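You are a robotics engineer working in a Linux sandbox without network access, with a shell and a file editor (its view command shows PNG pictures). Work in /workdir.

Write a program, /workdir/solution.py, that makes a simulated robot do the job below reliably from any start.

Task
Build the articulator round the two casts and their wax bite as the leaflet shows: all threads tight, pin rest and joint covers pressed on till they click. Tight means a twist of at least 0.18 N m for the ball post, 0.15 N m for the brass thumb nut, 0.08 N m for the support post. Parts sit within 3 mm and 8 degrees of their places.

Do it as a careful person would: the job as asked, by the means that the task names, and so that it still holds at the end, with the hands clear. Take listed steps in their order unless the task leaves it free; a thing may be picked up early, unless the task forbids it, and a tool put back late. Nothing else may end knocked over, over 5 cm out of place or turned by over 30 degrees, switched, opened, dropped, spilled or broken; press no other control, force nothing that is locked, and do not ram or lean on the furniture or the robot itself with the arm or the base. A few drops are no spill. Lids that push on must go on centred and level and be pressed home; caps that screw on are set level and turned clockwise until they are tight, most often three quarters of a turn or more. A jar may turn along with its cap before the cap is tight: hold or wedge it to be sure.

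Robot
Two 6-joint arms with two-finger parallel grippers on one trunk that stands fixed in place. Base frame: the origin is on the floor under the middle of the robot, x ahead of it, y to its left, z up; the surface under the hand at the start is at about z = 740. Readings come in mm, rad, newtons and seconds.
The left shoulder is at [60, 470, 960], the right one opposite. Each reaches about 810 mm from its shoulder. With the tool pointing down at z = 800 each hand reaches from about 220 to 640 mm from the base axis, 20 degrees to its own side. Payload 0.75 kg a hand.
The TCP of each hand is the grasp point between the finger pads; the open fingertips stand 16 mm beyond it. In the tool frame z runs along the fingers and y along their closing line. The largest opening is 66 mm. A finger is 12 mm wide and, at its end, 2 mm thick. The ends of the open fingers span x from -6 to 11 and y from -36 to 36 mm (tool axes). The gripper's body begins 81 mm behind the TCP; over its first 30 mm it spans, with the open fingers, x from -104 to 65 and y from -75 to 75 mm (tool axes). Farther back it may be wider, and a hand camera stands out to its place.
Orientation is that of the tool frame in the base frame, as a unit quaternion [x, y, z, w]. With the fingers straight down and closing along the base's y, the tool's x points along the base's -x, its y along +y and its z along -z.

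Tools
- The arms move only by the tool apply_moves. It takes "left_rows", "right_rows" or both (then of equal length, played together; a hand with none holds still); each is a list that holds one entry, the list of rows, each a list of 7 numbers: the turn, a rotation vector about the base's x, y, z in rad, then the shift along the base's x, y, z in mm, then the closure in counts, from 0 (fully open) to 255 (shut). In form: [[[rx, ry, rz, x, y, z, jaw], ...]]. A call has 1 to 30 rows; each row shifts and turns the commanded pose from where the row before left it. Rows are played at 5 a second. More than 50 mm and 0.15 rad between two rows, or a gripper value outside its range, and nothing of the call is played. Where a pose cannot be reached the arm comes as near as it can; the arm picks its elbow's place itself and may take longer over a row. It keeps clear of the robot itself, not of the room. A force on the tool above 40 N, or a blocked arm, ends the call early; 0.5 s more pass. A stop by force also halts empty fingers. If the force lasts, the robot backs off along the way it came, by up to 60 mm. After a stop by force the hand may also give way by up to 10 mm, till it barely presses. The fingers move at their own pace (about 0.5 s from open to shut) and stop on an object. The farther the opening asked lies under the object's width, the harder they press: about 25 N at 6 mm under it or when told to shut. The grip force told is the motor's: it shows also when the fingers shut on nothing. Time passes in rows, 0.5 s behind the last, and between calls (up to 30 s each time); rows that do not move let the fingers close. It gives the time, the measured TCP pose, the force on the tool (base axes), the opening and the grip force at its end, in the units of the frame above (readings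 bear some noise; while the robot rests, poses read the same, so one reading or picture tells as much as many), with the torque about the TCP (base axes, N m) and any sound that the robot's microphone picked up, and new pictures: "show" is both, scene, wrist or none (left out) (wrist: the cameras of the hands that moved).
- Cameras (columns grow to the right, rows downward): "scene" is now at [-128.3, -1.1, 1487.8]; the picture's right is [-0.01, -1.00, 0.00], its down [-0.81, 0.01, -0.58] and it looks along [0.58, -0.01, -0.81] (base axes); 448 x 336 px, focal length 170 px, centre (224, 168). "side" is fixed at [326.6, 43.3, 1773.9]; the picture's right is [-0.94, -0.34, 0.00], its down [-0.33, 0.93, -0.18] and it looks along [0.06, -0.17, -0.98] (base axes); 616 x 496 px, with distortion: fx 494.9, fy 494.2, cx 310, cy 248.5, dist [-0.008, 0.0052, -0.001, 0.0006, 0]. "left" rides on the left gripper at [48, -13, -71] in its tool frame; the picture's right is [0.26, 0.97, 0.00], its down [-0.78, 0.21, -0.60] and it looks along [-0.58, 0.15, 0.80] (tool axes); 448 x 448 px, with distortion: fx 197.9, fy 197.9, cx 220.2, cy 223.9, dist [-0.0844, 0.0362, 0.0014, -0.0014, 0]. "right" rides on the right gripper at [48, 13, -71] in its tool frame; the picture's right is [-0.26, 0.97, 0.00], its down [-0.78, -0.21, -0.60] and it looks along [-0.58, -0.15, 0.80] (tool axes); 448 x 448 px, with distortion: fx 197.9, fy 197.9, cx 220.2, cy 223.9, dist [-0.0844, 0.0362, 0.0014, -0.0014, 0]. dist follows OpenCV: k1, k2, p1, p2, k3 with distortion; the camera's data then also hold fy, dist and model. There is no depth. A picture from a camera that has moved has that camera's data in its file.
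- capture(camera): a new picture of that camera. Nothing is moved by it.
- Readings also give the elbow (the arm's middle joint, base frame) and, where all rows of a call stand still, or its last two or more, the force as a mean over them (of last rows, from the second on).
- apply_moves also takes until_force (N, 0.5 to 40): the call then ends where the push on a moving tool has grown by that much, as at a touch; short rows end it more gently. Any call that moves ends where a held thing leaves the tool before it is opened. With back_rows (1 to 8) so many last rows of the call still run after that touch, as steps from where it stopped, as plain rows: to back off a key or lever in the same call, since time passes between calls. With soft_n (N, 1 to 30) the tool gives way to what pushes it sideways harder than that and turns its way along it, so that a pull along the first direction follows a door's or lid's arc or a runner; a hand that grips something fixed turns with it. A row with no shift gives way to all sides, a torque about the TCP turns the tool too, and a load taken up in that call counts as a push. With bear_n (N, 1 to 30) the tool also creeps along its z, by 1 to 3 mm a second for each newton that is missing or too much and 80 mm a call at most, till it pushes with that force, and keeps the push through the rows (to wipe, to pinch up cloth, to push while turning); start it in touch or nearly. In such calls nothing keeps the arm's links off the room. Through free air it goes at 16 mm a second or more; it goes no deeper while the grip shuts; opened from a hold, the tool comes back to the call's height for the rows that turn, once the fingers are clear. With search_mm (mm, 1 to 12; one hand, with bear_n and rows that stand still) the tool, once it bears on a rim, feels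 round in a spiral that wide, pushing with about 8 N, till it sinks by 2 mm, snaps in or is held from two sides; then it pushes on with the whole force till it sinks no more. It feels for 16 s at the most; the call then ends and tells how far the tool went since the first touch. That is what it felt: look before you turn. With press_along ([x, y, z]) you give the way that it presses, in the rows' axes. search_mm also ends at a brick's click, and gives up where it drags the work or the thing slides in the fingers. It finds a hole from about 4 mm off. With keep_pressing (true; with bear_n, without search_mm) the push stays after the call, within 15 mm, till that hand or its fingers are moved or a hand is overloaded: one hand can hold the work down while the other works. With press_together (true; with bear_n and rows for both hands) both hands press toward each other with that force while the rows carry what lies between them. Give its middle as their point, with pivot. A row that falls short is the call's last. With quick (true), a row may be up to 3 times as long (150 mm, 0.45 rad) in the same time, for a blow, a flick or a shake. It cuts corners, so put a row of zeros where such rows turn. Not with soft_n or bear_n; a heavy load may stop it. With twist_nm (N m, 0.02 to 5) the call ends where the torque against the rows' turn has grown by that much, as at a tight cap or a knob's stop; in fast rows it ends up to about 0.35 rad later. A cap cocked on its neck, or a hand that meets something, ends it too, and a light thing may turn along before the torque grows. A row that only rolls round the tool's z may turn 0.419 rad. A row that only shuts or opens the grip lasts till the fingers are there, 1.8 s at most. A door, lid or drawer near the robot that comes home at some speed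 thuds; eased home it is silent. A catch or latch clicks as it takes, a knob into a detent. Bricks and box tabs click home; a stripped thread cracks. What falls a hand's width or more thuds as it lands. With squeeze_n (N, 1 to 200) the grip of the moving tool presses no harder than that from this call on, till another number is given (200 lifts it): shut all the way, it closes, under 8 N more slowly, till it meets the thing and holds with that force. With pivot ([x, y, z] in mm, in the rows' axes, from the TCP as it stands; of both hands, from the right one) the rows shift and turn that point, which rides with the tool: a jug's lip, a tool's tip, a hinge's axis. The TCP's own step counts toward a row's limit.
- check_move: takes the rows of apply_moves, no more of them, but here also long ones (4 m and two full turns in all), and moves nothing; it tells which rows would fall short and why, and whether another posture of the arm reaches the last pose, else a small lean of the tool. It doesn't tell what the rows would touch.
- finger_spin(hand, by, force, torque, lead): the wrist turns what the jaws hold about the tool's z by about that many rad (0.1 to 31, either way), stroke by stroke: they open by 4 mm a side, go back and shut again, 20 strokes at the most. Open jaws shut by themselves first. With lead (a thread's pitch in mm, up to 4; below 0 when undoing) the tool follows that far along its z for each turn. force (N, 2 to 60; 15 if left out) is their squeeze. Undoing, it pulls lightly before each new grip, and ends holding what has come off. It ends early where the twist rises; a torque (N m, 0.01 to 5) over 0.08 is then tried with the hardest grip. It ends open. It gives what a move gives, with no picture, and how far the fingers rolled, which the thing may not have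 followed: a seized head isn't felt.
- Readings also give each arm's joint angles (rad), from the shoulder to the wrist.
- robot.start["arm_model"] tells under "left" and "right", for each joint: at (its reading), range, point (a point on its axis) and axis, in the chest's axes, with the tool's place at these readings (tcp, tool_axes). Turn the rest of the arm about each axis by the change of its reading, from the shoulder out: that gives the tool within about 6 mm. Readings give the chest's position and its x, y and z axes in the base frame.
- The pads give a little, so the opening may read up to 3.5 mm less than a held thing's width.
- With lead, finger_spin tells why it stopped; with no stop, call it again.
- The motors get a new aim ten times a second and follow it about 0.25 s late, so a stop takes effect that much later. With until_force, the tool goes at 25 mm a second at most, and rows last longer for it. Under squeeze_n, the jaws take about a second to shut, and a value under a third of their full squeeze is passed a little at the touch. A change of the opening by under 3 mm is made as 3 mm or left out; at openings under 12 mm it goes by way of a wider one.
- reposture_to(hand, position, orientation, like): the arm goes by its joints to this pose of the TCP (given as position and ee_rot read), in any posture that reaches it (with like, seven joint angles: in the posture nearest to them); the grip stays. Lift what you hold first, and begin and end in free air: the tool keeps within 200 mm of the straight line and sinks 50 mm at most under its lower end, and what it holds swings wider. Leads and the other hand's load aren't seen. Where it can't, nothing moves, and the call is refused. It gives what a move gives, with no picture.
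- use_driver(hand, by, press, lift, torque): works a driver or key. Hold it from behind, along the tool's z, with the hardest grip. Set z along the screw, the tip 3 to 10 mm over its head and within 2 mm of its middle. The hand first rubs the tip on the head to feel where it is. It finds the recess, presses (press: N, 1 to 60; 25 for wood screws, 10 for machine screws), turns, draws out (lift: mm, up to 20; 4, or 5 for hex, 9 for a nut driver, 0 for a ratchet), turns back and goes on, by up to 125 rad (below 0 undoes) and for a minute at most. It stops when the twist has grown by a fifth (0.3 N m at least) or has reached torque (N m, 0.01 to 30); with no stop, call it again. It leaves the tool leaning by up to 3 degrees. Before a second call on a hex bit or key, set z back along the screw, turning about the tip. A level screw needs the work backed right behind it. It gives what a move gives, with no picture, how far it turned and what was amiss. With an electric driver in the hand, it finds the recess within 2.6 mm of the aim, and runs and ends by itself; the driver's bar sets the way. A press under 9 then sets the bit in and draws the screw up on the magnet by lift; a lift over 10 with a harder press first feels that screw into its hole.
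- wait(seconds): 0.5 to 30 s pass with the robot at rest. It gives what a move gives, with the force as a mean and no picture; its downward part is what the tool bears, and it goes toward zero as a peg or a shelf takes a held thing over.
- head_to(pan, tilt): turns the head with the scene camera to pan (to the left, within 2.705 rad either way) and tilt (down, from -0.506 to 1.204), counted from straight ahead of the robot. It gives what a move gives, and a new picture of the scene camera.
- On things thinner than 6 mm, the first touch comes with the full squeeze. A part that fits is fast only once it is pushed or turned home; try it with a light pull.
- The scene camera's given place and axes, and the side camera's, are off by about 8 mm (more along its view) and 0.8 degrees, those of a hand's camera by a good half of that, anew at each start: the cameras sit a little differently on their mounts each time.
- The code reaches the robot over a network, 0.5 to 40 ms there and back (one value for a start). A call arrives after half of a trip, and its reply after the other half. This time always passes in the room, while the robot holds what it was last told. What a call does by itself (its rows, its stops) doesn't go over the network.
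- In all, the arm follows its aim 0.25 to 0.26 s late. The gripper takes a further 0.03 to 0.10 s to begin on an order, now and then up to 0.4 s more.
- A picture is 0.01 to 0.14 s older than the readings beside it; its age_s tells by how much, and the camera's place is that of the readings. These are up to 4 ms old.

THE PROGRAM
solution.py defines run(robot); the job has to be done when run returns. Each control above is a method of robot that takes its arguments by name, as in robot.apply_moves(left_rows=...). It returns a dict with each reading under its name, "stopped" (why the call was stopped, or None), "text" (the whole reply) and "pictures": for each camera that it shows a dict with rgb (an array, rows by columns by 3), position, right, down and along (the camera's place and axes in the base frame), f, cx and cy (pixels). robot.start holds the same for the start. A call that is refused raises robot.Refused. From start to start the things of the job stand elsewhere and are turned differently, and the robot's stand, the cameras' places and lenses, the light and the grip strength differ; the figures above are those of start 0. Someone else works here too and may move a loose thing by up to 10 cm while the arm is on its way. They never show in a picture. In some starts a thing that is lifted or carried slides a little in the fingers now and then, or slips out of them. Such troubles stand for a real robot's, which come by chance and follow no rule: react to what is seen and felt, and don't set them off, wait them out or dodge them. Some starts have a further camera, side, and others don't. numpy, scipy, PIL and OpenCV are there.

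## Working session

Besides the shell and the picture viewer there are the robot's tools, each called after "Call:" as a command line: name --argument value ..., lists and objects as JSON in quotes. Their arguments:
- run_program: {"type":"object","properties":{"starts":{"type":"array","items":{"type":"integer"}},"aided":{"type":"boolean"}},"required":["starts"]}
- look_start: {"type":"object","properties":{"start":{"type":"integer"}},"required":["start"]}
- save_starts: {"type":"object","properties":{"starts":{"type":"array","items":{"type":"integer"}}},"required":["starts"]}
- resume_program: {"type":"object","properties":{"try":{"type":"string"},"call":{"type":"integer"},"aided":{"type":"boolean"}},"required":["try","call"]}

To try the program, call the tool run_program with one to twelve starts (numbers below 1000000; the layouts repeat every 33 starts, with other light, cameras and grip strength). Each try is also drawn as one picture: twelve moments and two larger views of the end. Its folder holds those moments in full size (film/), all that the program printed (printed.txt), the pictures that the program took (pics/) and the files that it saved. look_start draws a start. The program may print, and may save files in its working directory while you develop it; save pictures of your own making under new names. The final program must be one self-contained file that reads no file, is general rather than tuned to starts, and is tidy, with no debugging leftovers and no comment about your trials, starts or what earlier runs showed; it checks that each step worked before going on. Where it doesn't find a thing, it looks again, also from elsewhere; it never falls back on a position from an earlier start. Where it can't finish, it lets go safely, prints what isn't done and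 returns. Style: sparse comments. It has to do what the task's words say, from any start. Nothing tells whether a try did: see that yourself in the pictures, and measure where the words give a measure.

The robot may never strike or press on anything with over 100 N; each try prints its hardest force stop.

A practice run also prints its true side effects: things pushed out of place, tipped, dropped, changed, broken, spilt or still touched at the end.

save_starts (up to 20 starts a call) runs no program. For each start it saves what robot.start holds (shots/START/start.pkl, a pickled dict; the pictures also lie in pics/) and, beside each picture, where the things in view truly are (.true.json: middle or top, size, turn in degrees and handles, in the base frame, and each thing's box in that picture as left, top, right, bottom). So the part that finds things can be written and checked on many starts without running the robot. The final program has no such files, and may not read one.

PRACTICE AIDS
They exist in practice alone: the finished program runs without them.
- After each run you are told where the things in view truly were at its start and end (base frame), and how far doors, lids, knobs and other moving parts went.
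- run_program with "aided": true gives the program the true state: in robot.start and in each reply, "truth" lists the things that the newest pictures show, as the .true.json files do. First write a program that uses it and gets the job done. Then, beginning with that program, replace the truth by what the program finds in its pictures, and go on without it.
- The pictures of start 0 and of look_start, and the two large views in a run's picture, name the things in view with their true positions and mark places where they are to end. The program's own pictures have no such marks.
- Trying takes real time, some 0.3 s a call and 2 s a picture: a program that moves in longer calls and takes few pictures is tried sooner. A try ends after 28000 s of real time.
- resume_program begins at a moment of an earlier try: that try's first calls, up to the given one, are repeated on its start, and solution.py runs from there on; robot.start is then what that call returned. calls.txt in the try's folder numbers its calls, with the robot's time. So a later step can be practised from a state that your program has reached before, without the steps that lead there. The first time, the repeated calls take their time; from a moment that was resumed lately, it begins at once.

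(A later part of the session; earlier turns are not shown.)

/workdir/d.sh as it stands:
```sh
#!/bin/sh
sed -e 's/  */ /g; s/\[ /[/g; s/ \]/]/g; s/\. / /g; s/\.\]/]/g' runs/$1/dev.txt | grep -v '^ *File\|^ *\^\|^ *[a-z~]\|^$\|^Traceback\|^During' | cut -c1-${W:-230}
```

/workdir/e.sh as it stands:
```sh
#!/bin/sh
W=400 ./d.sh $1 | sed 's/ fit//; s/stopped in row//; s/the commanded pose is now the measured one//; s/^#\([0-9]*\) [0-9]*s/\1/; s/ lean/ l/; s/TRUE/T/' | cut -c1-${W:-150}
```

```bash
cd /workdir && ls runs | tail -15; for s in 3 13; do grep -n "CHECKPOINT step 16" runs/027_start$s/dev.txt; W=170 ./e.sh 027_start$s | sed -n '/CHECKPOINT step 16/,$p' | head -32; done
```

```text
026_start3
026_start5
026_start6
027_start1
027_start13
027_start15
027_start17
027_start18
027_start19
027_start2
027_start3
027_start5
027_start6
027_start7
027_start9
409:CHECKPOINT step 16 call 765
CHECKPOINT step 16 call 765
769 hover pin 0.88 W[585.4 185.9 746.5] y-77.6 t0.8 T[579 186 746.5] y-90 t2 l w32.0 l40 F[2 -2 4]
771 aim pin 0.76 W[585.4 185.9 746.5] y-76.5 t0.8 T[579 186 746.5] y-90 t2 l w32.0 l40 F[1 -2 3] [-0.5 -0.4 2.1 0 -0 0]
772 aim pin 0.82 W[585.4 185.9 746.5] y-76.0 t0.8 T[579 186 746.5] y-90 t2 l w32.0 l40 F[-7 5 1] [-0.2 -0.8 0.6 -0 -0 0]
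773 shut pin 0.6 W[585.3 185.6 746.5] y-76.7 t1.0 T[579 186 746.5] y-90 t2 l w14.4 l40 F[-6 4 1]
774 lifted pin 0.72 W[582.4 185.2 801.8] y-76.5 t1.2 T[579 187 801.5] y-91 t3 l w14.7 l40 F[-0 3 -6]
777 over pin 0.69 B[-0.4 -63.5 143.5] y-30.7 t0.3 T[1.4 -61.6 142.5] y-46 t3 l w14.7 l40 F[7 -16 3] 1.04 112.53 114.0
778 over pin 0.67 B[-1.6 -61.7 145.1] y-31.0 t0.3 T[-0.1 -60 143.5] y-46 t3 l w14.7 l40 F[-0 -1 2] 1.32 114.12 114.0
779 over pin 0.76 B[-2.5 -61.5 145.1] y-30.6 t0.3 T[-1.1 -60.3 143.5] y-46 t3 l w14.7 l40 F[-5 13 -4] 2.21 114.08 114.0
780 over pin 0.74 B[-0.9 -61.9 147.4] y-30.6 t0.5 T[1.1 -60.6 145.5] y-46 t3 l w14.7 l40 F[-6 14 -4] 0.76 116.44 114.0
781 in pin 0.74 B[2.8 -60.8 141.1] y-30.6 t1.0 T[3.3 -61 139.5] y-46 t2 l w14.7 l41 F[3 -7 9] 3.9 110.13 105.5
782 in pin 0.74 B[4.5 -64.7 134] y-30.6 t0.8 T[3.6 -65.1 132.5] y-45 t1 l w14.7 l40 F[-3 4 3] 5.56 103.02 102.0
783 in pin 0.74 B[4.6 -67.2 125.8] y-30.7 t0.9 T[3.3 -67.3 124.5] y-45 t1 l w14.4 l40 F[2 -7 5] 6.99 94.79 96.0
784 in pin 0.74 B[-0.4 -63.5 119.5] y-30.5 t0.4 T[-7.8 -72 119.5] y-40 t13 l w14.7 l40 F[2 -3 3] 0.92 88.46 88.0
785 in pin 0.74 B[-0 -63 112.4] y-30.7 t0.5 T[-7.8 -72 112.5] y-40 t12 l w14.7 l40 F[1 -3 3] 0.77 81.37 80.0
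786 in pin 0.74 B[-0.6 -63.2 105.2] y-30.6 t0.5 T[-7.8 -72 104.5] y-40 t12 l w14.7 l40 F[2 -4 3] 0.58 74.15 72.0
787 in pin 0.74 B[-0.2 -62.1 95.8] y-30.7 t0.5 T[-8.1 -71 95.5] y-40 t12 l w14.7 l40 F[2 -4 3] 0.65 64.75 64.0
788 in pin 0.74 B[0.3 -61.8 88.6] y-30.6 t0.5 T[-7.2 -70.7 88.5] y-40 t12 l w14.7 l40 F[1 -4 3] 1.23 57.64 56.0
789 in pin 0.74 B[-0.6 -63.1 80.1] y-30.6 t0.5 T[-9.1 -71.3 80.5] y-40 t12 l w14.7 l40 F[2 -3 3] 0.55 49.13 48.0
790 in pin 0.74 B[0 -62.6 72.8] y-30.7 t0.5 T[-8.1 -71 72.5] y-40 t12 l w14.7 l40 F[1 -3 3] 0.66 41.83 40.0
791 in pin 0.74 B[1.2 -61.7 65.3] y-30.6 t0.5 T[-7.2 -70.7 65.5] y-40 t12 l w14.7 l40 F[1 -3 2] 2.02 34.3 32.0
792 in pin 0.74 B[1.4 -62.2 56.3] y-30.8 t0.6 T[-7.2 -70.7 55.5] y-40 t12 l w14.7 l40 F[2 -2 3] 2.04 25.31 24.0
793 in pin 0.74 B[0.3 -61.3 47.3] y-30.7 t0.4 T[-8.4 -70.1 47.5] y-40 t13 l w14.7 l40 F[0 -1 2] 1.53 16.34 16.0
794 in pin 0.74 B[-0.4 -61.6 40] y-30.8 t0.5 T[-8.4 -70.1 39.5] y-40 t12 l w14.7 l40 F[2 -3 4] 1.02 9.04 8.0
795 in pin 0.74 B[-0.7 -61.2 32.2] y-30.6 t0.5 T[-9.7 -69.4 32.5] y-40 t12 l w14.7 l40 F[2 -3 3] 1.33 1.21 0.0
796 in pin 0.74 B[2.2 -63.3 27.8] y-30.5 t0.6 T[-6.9 -71.6 27.5] y-40 t12 l w14.7 l40 F[1 -2 3] 2.92 -3.19 -4.5
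798 sits pin 0.06 B[2.4 -63.4 27.6] y-30.6 t0.6 T[78.3 -65 -43.5] y-133 t103 l w26.6 l40 F[-1 2 -5] 5.2 -3.39 True
800 sits pin 0.11 B[2.4 -63.3 27.6] y-30.6 t0.6 T[78.3 -65 -43.5] y-133 t103 l w26.6 l40 F[-4 16 -3] 5.25 -3.42 True
803 sits pin 0.08 B[2.5 -63.1 27.7] y-30.6 t0.6 T[78.3 -65 -43.5] y-133 t103 l w26.6 l40 F[7 -12 2] 5.72 -3.28 True
815 SEATED pin 0.19 B[-0 -63 31] y-30.0 t0.0 T[78.3 -65 -43.5] y-133 t103 l w65.6 l20 F[2 -3 3] 4.01 -0.02
CHECKPOINT step 17 call 815
819 hover cover 0.9 W[635.9 -389.9 739.8] y-96.3 t0.1 r w41.9 l17 F[-4 -1 3]
382:CHECKPOINT step 16 call 683
CHECKPOINT step 16 call 683
687 hover pin 0.82 W[580.9 179.7 746.4] y-87.7 t0.7 T[579 186 746.5] y-90 t2 l w31.9 l34 F[2 -1 3]
689 aim pin 0.78 W[580.9 179.7 746.4] y-86.8 t0.7 T[579 186 746.5] y-90 t2 l w31.9 l34 F[3 -1 3] [-0.4 -0.4 0.8 0 0 -0]
690 shut pin 0.61 W[580.9 179.8 746.4] y-87.7 t0.9 T[579 186 746.5] y-90 t2 l w14.5 l34 F[-1 1 5]
691 lifted pin 0.75 W[577.8 181.8 798.9] y-88.7 t0.8 T[579 187 798.5] y-89 t3 l w14.5 l33 F[-1 -0 -6]
694 over pin 0.73 B[-1.8 -63.9 142.9] y14.0 t0.2 T[-1.3 -61.8 141.5] y12 t3 l w14.5 l33 F[7 -15 2] 1.33 111.62 114.0
695 over pin 0.82 B[-2.3 -62.7 144.3] y14.6 t0.3 T[-1.8 -60.9 143.5] y12 t3 l w14.5 l33 F[-0 1 -5] 0.29 113.04 114.0
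696 in pin 0.82 B[-2.3 -60.7 142.9] y14.7 t0.9 T[-2.3 -60.1 141.5] y12 t4 l w14.5 l34 F[6 -14 5] 1.99 111.62 105.5
697 in pin 0.82 B[-3.3 -62.3 152.5] y14.2 t0.2 T[-3.2 -60.6 151.5] y12 t3 l w14.5 l33 F[-6 13 -6] 1.35 121.17 118.0
698 over pin 0.82 B[-2.7 -61.5 145.7] y14.3 t0.4 T[-2.3 -60.1 144.5] y12 t3 l w14.5 l33 F[0 -1 2] 1.29 114.39 114.0
699 over pin 0.78 B[-2 -61.8 149.8] y14.6 t0.4 T[-1 -60.4 148.5] y12 t3 l w14.5 l33 F[1 -1 1] 0.74 118.5 114.0
700 in pin 0.78 B[0.1 -61.4 138] y14.6 t0.6 T[-0.8 -62.7 136.5] y13 t1 l w14.5 l33 F[2 -6 8] 2.31 106.65 105.5
701 in pin 0.78 B[1.2 -65.1 128.3] y14.4 t0.3 T[-0.1 -68 127.5] y13 t3 l w14.5 l33 F[2 -7 6] 4.04 97.04 102.0
702 in pin 0.78 B[1.1 -63.7 131.1] y14.5 t0.7 T[-1.4 -67.6 129.5] y13 t3 l w14.5 l33 F[5 -14 6] 3.22 99.79 96.0
703 in pin 0.78 B[-0.4 -63.8 135.5] y14.3 t0.4 T[-2.3 -68.1 134.5] y13 t4 l w14.5 l33 F[-7 13 -5] 1.95 104.2 103.79
704 over pin 0.75 B[-4.2 -68.2 136.2] y15.2 t2.5 T[-3.7 -67.8 135.5] y13 t4 l w14.5 l33 F[-6 13 -4] 5.83 104.84 104.79
705 over pin 0.74 B[-1.2 -65 133.2] y15.2 t0.3 T[-1.9 -66.8 132.5] y13 t1 l w14.5 l35 F[4 -10 1] 2.23 101.86 104.79
706 in pin 0.74 B[-1 -65.7 125.9] y14.7 t0.3 T[-1.4 -67.6 124.5] y13 t1 l w14.5 l35 F[4 -14 2] 2.94 94.64 96.29
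707 in pin 0.74 B[-1 -65.3 122.7] y14.8 t0.3 T[-1.4 -67.6 121.5] y13 t1 l w14.5 l35 F[5 -13 2] 2.54 91.34 92.79
708 in pin 0.74 B[0 -65.4 121.9] y14.7 t0.5 T[-1.4 -67.6 120.5] y13 t1 l w14.5 l36 F[2 -4 1] 3.14 90.59 86.79
709 in pin 0.74 B[-0.9 -62.5 150.4] y14.9 t0.5 T[-2.1 -64.5 149.5] y13 t1 l w14.5 l36 F[-3 8 -2] 0.89 119.12 118.0
710 over pin 0.8 B[-3.9 -67 145.2] y14.2 t2.0 T[-2.9 -65 143.5] y12 t1 l w14.5 l36 F[1 -4 2] 6.21 113.87 114.0
711 over pin 0.7 B[-4 -61.9 142.4] y14.1 t0.4 T[-2.7 -61.4 140.5] y12 t1 l w14.5 l38 F[5 -13 2] 2.35 111.04 114.0
712 over pin 0.72 B[-2.4 -61.9 143.7] y14.2 t0.2 T[-1.3 -61.8 141.5] y12 t1 l w14.5 l38 F[4 -9 -1] 1.08 112.38 114.0
713 in pin 0.72 B[-0.4 -59.9 137.9] y14.1 t0.6 T[-0.1 -59.9 136.5] y12 t2 l w14.5 l39 F[5 -14 2] 1.8 106.57 105.5
714 in pin 0.72 B[-0.7 -59.1 135.4] y13.9 t0.7 T[-0.6 -59.1 133.5] y12 t2 l w14.5 l39 F[1 -2 4] 2.2 104.04 102.0
715 in pin 0.72 B[-0 -59.9 126.7] y14.1 t0.5 T[-0.1 -59.9 124.5] y12 t2 l w14.5 l39 F[2 -3 4] 2.08 95.39 96.0
716 in pin 0.72 B[1.2 -60.7 119.8] y14.4 t0.7 T[0.9 -61.7 117.5] y12 t1 l w14.5 l39 F[2 -4 6] 3.0 88.5 88.0
717 in pin 0.72 B[0.5 -60.9 113.6] y13.9 t0.5 T[-0.8 -62.7 111.5] y12 t1 l w14.5 l39 F[0 -3 2] 2.21 82.33 80.0
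718 in pin 0.72 B[-0.8 -60.6 102.6] y14.1 t0.6 T[-2.2 -62.3 100.5] y12 t1 l w14.5 l39 F[-2 5 -0] 1.08 71.27 72.0
719 in pin 0.72 B[-0.9 -60.2 96.6] y14.2 t0.6 T[-2.2 -62.3 94.5] y12 t1 l w14.5 l39 F[0 -2 3] 1.26 65.27 64.0
720 in pin 0.72 B[-1.1 -60.6 89.2] y14.4 t0.6 T[-3.1 -62.8 87.5] y12 t1 l w14.5 l39 F[1 -2 3] 0.83 57.88 56.0
```

```bash
cd /workdir && cat t31.py | head -30; python t31.py 027 2>&1 | cut -c1-220 | head -40; W=120 ./e.sh 027_start2 | grep -v ' aim \| in \| over ' | head -40
```

```text
from dev import *
for d in sorted(glob.glob(f'runs/{sys.argv[1]}*')):
    log=pickle.load(open(d+'/log.pkl','rb'));last={};out=''
    for n,(nm,kw,o) in enumerate(log):
        names=[x['name'] for x in o.get('truth') or []]
        for x in o.get('truth') or []:
            if x['name'] in('pillar','ball post','plaster block') or 'time' not in o: continue
            c=np.array(x['centre']);p=last.get(x['name'],c);last[x['name']]=c
            if np.linalg.norm(c-p)>15 and abs(c[2]-p[2])<2 and min(np.linalg.norm(c-o[h+'_position']) for h in('left','right'))>45 and c[2]<800 and x['name']!='articulator base': out+=f" {n} {x['name']} {(c-p)[:2]}"
        if 'left the tool' in str(o.get('stopped')): out+=f' SLIP{n}'
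    print(d[5:],out[:200])
027_start1  62 green mounting plate [-18.  60.]
027_start13  477 upper arm [-147.  -16.] 730 guide pin [-16.  -1.]
027_start15  475 upper arm [-107.   -5.] 476 upper arm [-68. -31.]
027_start17  496 upper arm [-59. -26.]
027_start18  491 upper arm [-115.  -29.]
027_start19 
027_start2  54 upper cast [28. 78.] 87 upper cast [-41. -11.] 88 upper cast [-69.   2.] SLIP88
027_start3  534 upper arm [-166.  -43.] 535 upper arm [-34.  -8.]
027_start5  470 upper arm [-116.   -5.] 471 upper arm [ 10. -25.]
027_start6  SLIP59 488 upper arm [-172.    1.] 489 upper arm [-33. -18.]
027_start7  SLIP57 539 upper arm [-176.  -16.] 540 upper arm [  3. -18.]
027_start9  517 upper arm [-172.   20.] 518 upper arm [-28. -28.]
SURVEY 18 missing [] ['plaster off [3 -26] 1']
CHECKPOINT surveyed call 18
22 hover rest 0.96 W[343.5 -128.9 740] y-88.8 t0.0 T[347 -126 739.9] y-122 t0 r w49.9 l0 F[2 2 3]
27 shut rest 0.93 W[343.5 -129.4 740] y-88.0 t0.1 T[347 -126 739.9] y-122 t0 r w32.4 l0 F[6 7 0]
28 lifted rest 0.93 W[341.8 -131.3 783.1] y-88.0 t0.6 T[346 -128 782.9] y-122 t1 r w32.4 l1 F[-0 -1 -5]
 #37 apply_moves {} STOP None ['heard: snap']
37 push r w32.4 l1 F[6 3 11] 8 [497.1 -140.5 773.4]
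40 sits rest 0.99 B[-0.2 -62.5 14.9] y29.6 t1.1 T[0.5 -62.8 14.9] y-4 t0 r w44.4 l1 F[-1 -2 -4] 0.51 0.26 False
40 SEATED rest 0.99 B[-0.2 -62.5 14.9] y29.6 t1.1 T[0.5 -62.8 14.9] y-4 t0 r w44.4 l1 F[-1 -2 -4] 0.51 0.26
CHECKPOINT step 1 call 40
40 base goal [364 -137.7] -118.57 ['wax', 'ball', 'ball']
42 hover wax 0.94 W[356.9 -216.7 740] y-94.4 t0.0 T[360 -214.2 739.5] y-95 t0 r w66.0 l0 F[-0 1 2]
45 shut wax 0.88 W[357.3 -217 740.1] y-94.0 t0.3 T[360 -214.2 740.5] y-95 t0 r w57.3 l0 F[1 -0 3]
46 lifted wax 0.89 W[359.1 -215.7 771.6] y-93.9 t0.8 T[362 -213.2 771.5] y-95 t0 r w57.3 l0 F[-1 0 -6]
50 down wax 0.76 W[391.4 -339.6 739] y-69.4 t0.2 T[393.8 -336.3 740.5] y-70 t0 r w57.3 l1 F[-7 -4 8]
52 left wax 0.95 W[391.5 -339.4 740] y-69.5 t0.0 T[393.8 -336.3 739.5] y-70 t0 r w66.0 l1 F[-2 -0 -5]
54 hover ball 0.72 W[420.8 -219.5 740] y-86.5 t0.1 T[424 -217 740] y-78 t0 r w41.4 l0 F[1 2 4]
59 shut ball 0.85 W[421 -219.3 740] y-85.6 t0.1 T[424 -217 740] y-78 t0 r w24.6 l0 F[-6 -5 2]
60 lifted ball 0.93 W[421.1 -220.3 771.2] y-85.7 t0.3 T[424 -218 771] y-78 t0 r w24.6 l0 F[-1 -0 -5]
64 down ball 0.89 W[290.2 -279.3 740.3] y-86.2 t0.2 T[293 -276 740] y-78 t0 r w24.6 l0 F[-0 1 12]
66 left ball 0.89 W[290.6 -278.9 740] y-86.1 t0.0 T[293 -276 740] y-78 t0 r w36.6 l0 F[-1 -2 -6]
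68 hover ball 0.82 W[404.3 -120.6 740.1] y-89.6 t0.1 T[408 -118 740] y-85 t0 r w41.4 l0 F[0 -1 2]
71 shut ball 0.9 W[403.8 -120 740.1] y-89.4 t0.2 T[407 -118 740] y-85 t0 r w24.6 l0 F[-1 -2 4]
72 lifted ball 0.96 W[402.2 -120.6 769] y-89.3 t0.6 T[406 -118 769] y-84 t0 r w24.6 l1 F[-1 -1 -4]
76 down ball 0.8 W[390.6 -19.2 740.7] y-119.8 t0.2 T[396 -17 740] y-115 t0 r w24.6 l0 F[-9 -12 5]
78 left ball 0.68 W[390.7 -19 740] y-120.1 t0.0 T[396 -17 740] y-115 t0 r w36.8 l1 F[2 2 -4]
80 hover rest 0.97 B[0 -62.4 14.6] y29.4 t0.2 T[0.5 -62.8 14.9] y-4 t0 r w49.7 l0 F[10 8 -3]
86 shut rest 0.97 B[-0.1 -62.5 14.7] y30.2 t0.3 T[0.5 -62.8 14.9] y-4 t0 r w32.4 l0 F[-9 -8 1]
 #88 apply_moves {} STOP  14 (right hand): the held thing left the tool;  []
89 TROUBLE pillar None W[469.3 184 746] y-89.5 t0.0 T[476 185 746] y-90 t0 the base slipped out
98 hover pillar 0.74 W[466.8 183.3 746] y-90.7 t0.0 T[476 185 746] y-90 t0 l w36.1 l40 F[1 -0 3]
101 shut pillar 0.47 W[467.3 182.1 746] y-89.4 t0.2 T[476 184 746] y-90 t0 l w18.4 l40 F[-4 5 4]
102 lifted pillar 0.62 W[466.4 182 785.4] y-90.5 t1.0 T[475 184 785] y-90 t1 l w18.4 l39 F[1 -0 -6]
165 sits pillar 0.92 B[-55.2 65.7 14.1] y-59.6 t0.5 T[-54.3 64.6 15] y-58 t0 l w31.1 l38 F[1 -1 -5] 0.72 -0.51 False
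165 SEATED pillar 0.92 B[-55.2 65.7 14.1] y-59.6 t0.5 T[-54.3 64.6 15] y-58 t0 l w31.1 l38 F[1 -1 -5] 0.72 -0.51
CHECKPOINT step 2 call 165
167 hover pillar 0.9 W[519.4 182.9 746] y-85.2 t0.1 T[528 185 746] y-90 t0 l w36.1 l18 F[1 -1 3]
170 shut pillar 0.85 W[519.5 183.3 745.9] y-80.7 t0.2 T[528 185 746] y-90 t0 l w18.6 l18 F[-2 2 2]
171 lifted pillar 0.91 W[521.3 181.5 775.6] y-80.7 t0.9 T[529 183 776] y-90 t0 l w18.6 l18 F[3 -2 -4]
175 down pillar 0.67 W[450.1 -19.2 739.8] y-133.6 t0.2 T[456 -17 740] y-143 t1 l w18.6 l17 F[-6 7 4]
```

```bash
cd /workdir && sed -n 1,263p src/d_picture.py
```

```text
# ---------------------------------------------------------------- pictures and their edges

def log_colour(rgb):
    """Log brightness, red over green and blue over green."""
    L = np.log(np.maximum(rgb, 0) + 8.0)
    return np.stack([np.log(np.maximum(rgb, 0).mean(-1) + 8.0), L[..., 0] - L[..., 1], L[..., 2] - L[..., 1]], -1)


class Picture:
    def __init__(self, data):
        self.rgb = np.asarray(data['rgb'], np.float32)
        self.focal = np.array([data['f'], data.get('fy', data['f'])], float)
        self.centre = np.array([data['cx'], data['cy']], float)
        self.dist = np.array(data.get('dist', np.zeros(5)), float)
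        self.size = np.array(self.rgb.shape[1::-1])
        self.soft = log_colour(cv2.GaussianBlur(self.rgb, (0, 0), 0.9)).astype(np.float32)

    def project(self, points):
        depth = np.maximum(points[..., 2], 1e-3)
        x, y = np.clip(points[..., 0] / depth, -2.5, 2.5), np.clip(points[..., 1] / depth, -2.5, 2.5)
        k1, k2, p1, p2, k3 = self.dist
        r = x * x + y * y
        bent = np.stack([x * k + 2 * p1 * x * y + p2 * (r + 2 * x * x),
                         y * k + p1 * (r + 2 * y * y) + 2 * p2 * x * y], -1)
        return np.where(points[..., 2:] > 5, bent * self.focal + self.centre, -1e3)

    def rays(self, pixels):
        flat = ((np.asarray(pixels, float) - self.centre) / self.focal).reshape(-1, 1, 2)
        if not len(flat):
            return np.zeros((0, 3))
        xy = cv2.undistortPointsIter(flat, np.eye(3), self.dist, None, None, (3, 15, 1e-8))[:, 0]
        return np.c_[xy, np.ones(len(xy))]

    def inside(self, pixels, margin=4):
        return ((pixels > margin) & (pixels < self.size - 1 - margin)).all(-1)

    def sample(self, pixels, image=None):
        image = self.rgb if image is None else image
        at = [pixels[..., 1], pixels[..., 0]]
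        if image.ndim == 2:
            return map_coordinates(image, at, order=1, mode='nearest')
        return np.stack([map_coordinates(image[..., c], at, order=1, mode='nearest') for c in range(3)], -1)

    def profiles(self, pixels, normals, steps):
        """Colours along each normal, averaged a little along the edge."""
        line = pixels[:, None] + normals[:, None] * steps[None, :, None]
        along = normals[:, None, ::-1] * (1, -1)
        return sum(self.sample(line + k * along) for k in (-1, 0, 1)) / 3


GRAZING = 0.3  # Seen more flatly than this, the glossy blue paint mirrors the bench.


def cast(scene, rays):
    """For rays from the camera through (shape, pose in the camera) pairs: depth, colour, normal, owner."""
    n = len(rays)
    depth, colour = np.full(n, np.inf), np.full(n, COLOUR_INDEX['table'])
    normal, owner = np.zeros((n, 3)), np.full(n, -1)
    length = np.linalg.norm(rays, axis=1)
    for number, (shape, T) in enumerate(scene):
        eye, local = inv(T)[:3, 3], rays @ T[:3, :3]

        def passing(chosen, centre, radius):
            to = centre - eye
            ahead = np.maximum(local[chosen] @ to / length[chosen], 0)
            return chosen[to @ to - ahead ** 2 < radius ** 2]

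        near = passing(np.arange(n), (shape.low + shape.high) / 2, np.linalg.norm(shape.high - shape.low) / 2)
        for solid in shape.solids if len(near) else ():
            i = passing(near, solid.centre, solid.radius)
            if not len(i):
                continue
            slope = local[i] @ solid.normals.T
            slope[slope == 0] = 1e-12
            t = (solid.offsets - solid.normals @ eye) / slope
            entries = np.where(slope < 0, t, -np.inf)
            enter, leave = entries.max(1), np.where(slope > 0, t, np.inf).min(1)
            hit = (enter < leave) & (enter > 0) & (enter < depth[i])
            i = i[hit]
            depth[i], colour[i], owner[i] = enter[hit], COLOUR_INDEX[solid.colour], number
            normal[i] = solid.normals[entries[hit].argmax(1)] @ T[:3, :3].T
            if solid.colour == 'blue':
                colour[i[-(normal[i] * rays[i]).sum(1) < GRAZING * length[i]]] = COLOUR_INDEX['table']
    return depth, colour, normal, owner


def edge_points(picture, shape, T, spacing=3.0):
    """Points along the outlines and creases of a shape: edge number and the share along that edge."""
    a, b, n1, n2 = shape.edges.transpose(1, 0, 2)
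    eye = inv(T)[:3, 3] - a
    front1, front2 = (n1 * eye).sum(1) > 0, (n2 * eye).sum(1) > 0
    drawn = np.flatnonzero((front1 != front2) | (front1 & ((n1 * n2).sum(1) < 0.8)))
    ends = [carry(T, p[drawn]) for p in (a, b)]
    ends = [p[:, :2] / np.maximum(p[:, 2:], 15) * picture.focal for p in ends]
    lengths = np.minimum(np.linalg.norm(ends[1] - ends[0], axis=1), 500)
    total = np.cumsum(lengths)
    if not len(total):
        return drawn, total
    at = np.arange(spacing / 2, total[-1], spacing)
    k = np.searchsorted(total, at)
    return drawn[k], 1 - (total[k] - at) / lengths[k]


def rounding(sight, tangent, n1, n2):
    """How far a sharp edge appears shifted when it is rounded with a radius of one."""
    cos = (n1 * n2).sum(1, keepdims=True)
    across = unit(np.cross(sight, tangent))
    across *= np.sign((across * (n1 + n2)).sum(1, keepdims=True))
    crease = ((sight * n1).sum(1, keepdims=True) > 0) & ((sight * n2).sum(1, keepdims=True) > 0)
    return (cos < 0.8) * (np.where(crease, unit(n1 + n2), across) - (n1 + n2) / (1 + cos))


class Edges:
    """The visible edge points of the chosen members of a scene, with the colours on both sides."""

    def __init__(self, picture, scene, chosen):
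        parts = []
        for number in chosen:
            shape, T = scene[number]
            edge, share = edge_points(picture, shape, T)
            a, b, n1, n2 = shape.edges[edge].transpose(1, 0, 2)
            local = a + (b - a) * share[:, None]
            inset = rounding(inv(T)[:3, 3] - local, unit(b - a), n1, n2) * shape.fillet
            parts.append((np.full(len(edge), number), edge, share, inset @ T[:3, :3].T, carry(T, local),
                          unit(b - a) @ T[:3, :3].T, (n1 + n2) @ T[:3, :3].T))
        self.picture = picture
        self.owner, self.edge, self.share, self.inset, self.point, self.tangent, outward = map(
            np.concatenate, zip(*parts))
        self.pixel = picture.project(self.point)
        along = unit(picture.project(self.point + 0.01 * self.tangent) - self.pixel)
        self.normal = along[:, ::-1] * (1, -1)
        outward = picture.project(self.point + 0.01 * outward) - self.pixel
        self.normal *= np.where((outward * self.normal).sum(1) < 0, -1, 1)[:, None]
        self.keep(picture.inside(self.pixel))
        self.keep(cast(scene, self.point / self.point[:, 2:])[0] > self.point[:, 2] - 0.4)
        probes = self.pixel[None] + np.array([-2.2, -0.4, 0.4, 2.2])[:, None, None] * self.normal
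        depth, colour, normal, _ = (v.reshape(4, len(self.owner), *v.shape[1:])
                                    for v in cast(scene, picture.rays(probes)))
        self.inner, self.outer = colour[1], colour[2]
        clean = (colour[0] == colour[1]) & (colour[2] == colour[3]) & (colour != COLOUR_INDEX['hand']).all(0)
        bend = (normal[:-1] * normal[1:]).sum(-1)
        step = np.abs(np.minimum(depth[1], 1e4) - np.minimum(depth[2], 1e4)) > 5
        crease = ((bend[1] < 0.8) | step) & (bend[0] > 0.8) & (bend[2] > 0.8)
        expected = COLOURS[self.inner] - COLOURS[self.outer]
        weights = expected / (COLOUR_SPREADS[self.inner] ** 2 + COLOUR_SPREADS[self.outer] ** 2)
        contrast = (weights * expected).sum(1)
        self.known, self.weights = contrast > 4, weights / np.maximum(contrast, 1e-6)[:, None]
        self.point += self.inset
        self.pixel = picture.project(self.point)
        self.keep(clean & ((self.inner != self.outer) | crease & (self.inner != COLOUR_INDEX['table'])))

    def keep(self, chosen):
        for name, value in vars(self).items():
            if isinstance(value, np.ndarray):
                setattr(self, name, value[chosen])

    def responses(self, reach):
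        """How well a step at each half pixel along the normal matches the colours expected there."""
        steps = np.arange(-reach - 4, reach + 4.01, 0.5)
        profile = self.picture.profiles(self.pixel, self.normal, steps)
        L = log_colour(profile)
        change = (L[:, 3:-13] + L[:, 5:-11] - L[:, 11:-5] - L[:, 13:-3]) / 2
        shade = np.abs(L[:, 6:-10, 0] - L[:, 10:-6, 0]) / 0.2
        return profile, steps, np.where(self.known[:, None], (change * self.weights[:, None]).sum(-1), shade)

    def search(self, shifts):
        """How well the edges match the picture when they are moved by each of these whole pixels."""
        chosen = np.unique(np.linspace(0, len(self.owner) - 1, 120).astype(int))
        known, soft = self.known[chosen], self.picture.soft
        sides = []
        for side in (-1.8, 1.8):
            at = np.rint(self.pixel[chosen] + side * self.normal[chosen]).astype(int)[:, None] + shifts
            at = np.clip(at, 0, self.picture.size - 1)
            sides.append(soft[at[..., 1], at[..., 0]])
        change = sides[0] - sides[1]
        match = np.where(known[:, None], (change * self.weights[chosen, None]).sum(-1), np.abs(change[..., 0]) / 0.4)
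        return np.average(np.clip(np.minimum(match, 2.6 - match), 0, 1), 0, np.where(known, 1, 0.3))

    def measure(self, reach):
        """Finds each edge within its reach in pixels: sets `found` and `seen`, the plane through it."""
        reach = np.broadcast_to(reach, self.owner.shape)
        profile, steps, response = self.responses(int(np.ceil(reach.max(initial=1))) + 1)
        offsets = steps[8:-8]
        peak = np.zeros(response.shape, bool)
        peak[:, 1:-1] = (response[:, 1:-1] >= response[:, :-2]) & (response[:, 1:-1] > response[:, 2:])
        away = np.abs(offsets) / (reach[:, None] + 0.5)
        score = np.where(peak & (away <= 1) & (response > 0.3), np.minimum(response, 1) * (1 - 0.6 * away ** 2), 0)
        best, rows = score.argmax(1), np.arange(len(score))
        self.found = score[rows, best] > 0
        self.strength = np.minimum(response[rows, best], 1)
        self.offset = refine_steps(profile, steps, best + 8, self.known)
        self.seen = self.picture.rays(self.pixel + self.normal * self.offset[:, None])
        plane = np.cross(self.seen, self.tangent)
        plane /= np.linalg.norm(plane[:, :2], axis=1, keepdims=True) + 1e-9
        self.plane = plane * np.sign((plane[:, :2] * self.normal).sum(1))[:, None] * self.picture.focal[0]


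def refine_steps(profile, steps, index, by_hue):
    """Sub-pixel place of a colour step, blind to shading on either side where the hues differ."""
    rows = np.arange(len(profile))
    inner, outer = profile[rows, index - 4], profile[rows, index + 4]
    shading = 0.15 * by_hue[:, None, None]
    spread = 9 * np.eye(3) + shading ** 2 * (inner[:, :, None] * inner[:, None] + outer[:, :, None] * outer[:, None])
    weights = np.linalg.solve(spread, (outer - inner)[:, :, None])
    rise = np.maximum(np.diff((profile @ weights)[..., 0], axis=1), 0)
    middles, place = (steps[1:] + steps[:-1]) / 2, steps[index]
    for _ in range(4):
        w = rise * np.exp(-0.5 * ((middles - place[:, None]) / 1.3) ** 2) + 1e-12
        place = (w * middles).sum(1) / w.sum(1)
    return np.clip(place, steps[index] - 1.5, steps[index] + 1.5)


def finger_outline(width):
    """Points on the fingers' outlines as the wrist camera sees them, their tangents and outward ways."""
    lines = [((5.8, 0, 16), (0.1, 0, 16), (0, 1, 3), Z),
             ((-0.99, -0.06, 16), (-24.87, 6.54, -50), (0.04, 0.95, 24), -X),
             ((8.56, 2.4, 16), (18.97, 24.05, -35), (0.04, 0.75, 20), X + Z),
             ((24.1, 20, -41.83), (24.1, 30, -41.83), (0, 1, 6), X + Z)]
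    found = []
    for mirror in np.array([[1, 1, 1], [1, -1, 1]]):
        for a, b, span, outward in lines:
            along = np.subtract(b, a)
            found += [np.array([a + along * t + Y * width / 2, unit(along), outward]) * mirror
                      for t in np.linspace(*span)]
    return np.array(found).transpose(1, 0, 2)


def fit_mount(nominal, views):
    """The camera's place on the hand, from the fingers' outlines in (picture, opening) pairs."""
    def projected(step, picture, width):
        T = inv(nominal @ pose(rot(step[3:]), step[:3]))
        points, tangents, outward = finger_outline(width)
        pixel, ahead, out = (picture.project(carry(T, points + 0.01 * v)) for v in (0, tangents, outward))
        normal = unit(ahead - pixel)[:, ::-1] * (1, -1)
        return pixel, normal * np.sign((normal * (out - pixel)).sum(1))[:, None]

    greys = [picture.rgb.mean(2) / np.percentile(picture.rgb.mean(2), 65) for picture, _ in views]
    grid = np.mgrid[-9:9.1:1.5, -9:9.1:1.5, -18:18.1:2].reshape(3, -1).T
    scores = 0
    for (picture, width), grey in zip(views, greys):
        blurred, normal = cv2.GaussianBlur(np.minimum(grey, 0.6), (0, 0), 2), projected(np.zeros(6), picture, width)[1]
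        pixel = picture.project(carry(inv(nominal), finger_outline(width)[0]) - grid[:, None])
        rise = picture.sample(pixel + 3 * normal, blurred) - picture.sample(pixel - 3 * normal, blurred)
        scores = scores + (rise * picture.inside(pixel, 0)).sum(1)
    step, prior = np.r_[grid[scores.argmax()], 0, 0, 0], np.diag(np.repeat([4, 0.006], 3) ** -2.0)
    for reach in (5, 4, 3, 2, 2, 2):
        A, b = prior.copy(), -prior @ step
        for (picture, width), grey in zip(views, greys):
            pixel, normal = projected(step, picture, width)
            steps = np.arange(-reach - 3, reach + 3.01, 0.5)
            profile = picture.profiles(pixel, normal, steps)
            shade = profile.mean(2) * grey.mean() / picture.rgb.mean()
            rise = (shade[:, 8:-4] - shade[:, 4:-8]) * (shade[:, 4:-8] < 0.55)
            offset = refine_steps(profile, steps, rise.argmax(1) + 6, np.zeros(len(pixel)))
            J = np.array([((projected(step + e, picture, width)[0] - pixel) * normal).sum(1)
                          for e in np.eye(6) * 1e-4]).T / 1e-4
            weight = (rise.max(1) > 0.12) * picture.inside(pixel) / (0.06 + (offset / reach) ** 2)
            A, b = A + J.T @ (J * weight[:, None]), b + J.T @ (weight * offset)
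        step = step + np.linalg.solve(A, b)
    return nominal @ pose(rot(step[3:]), step[:3])
```

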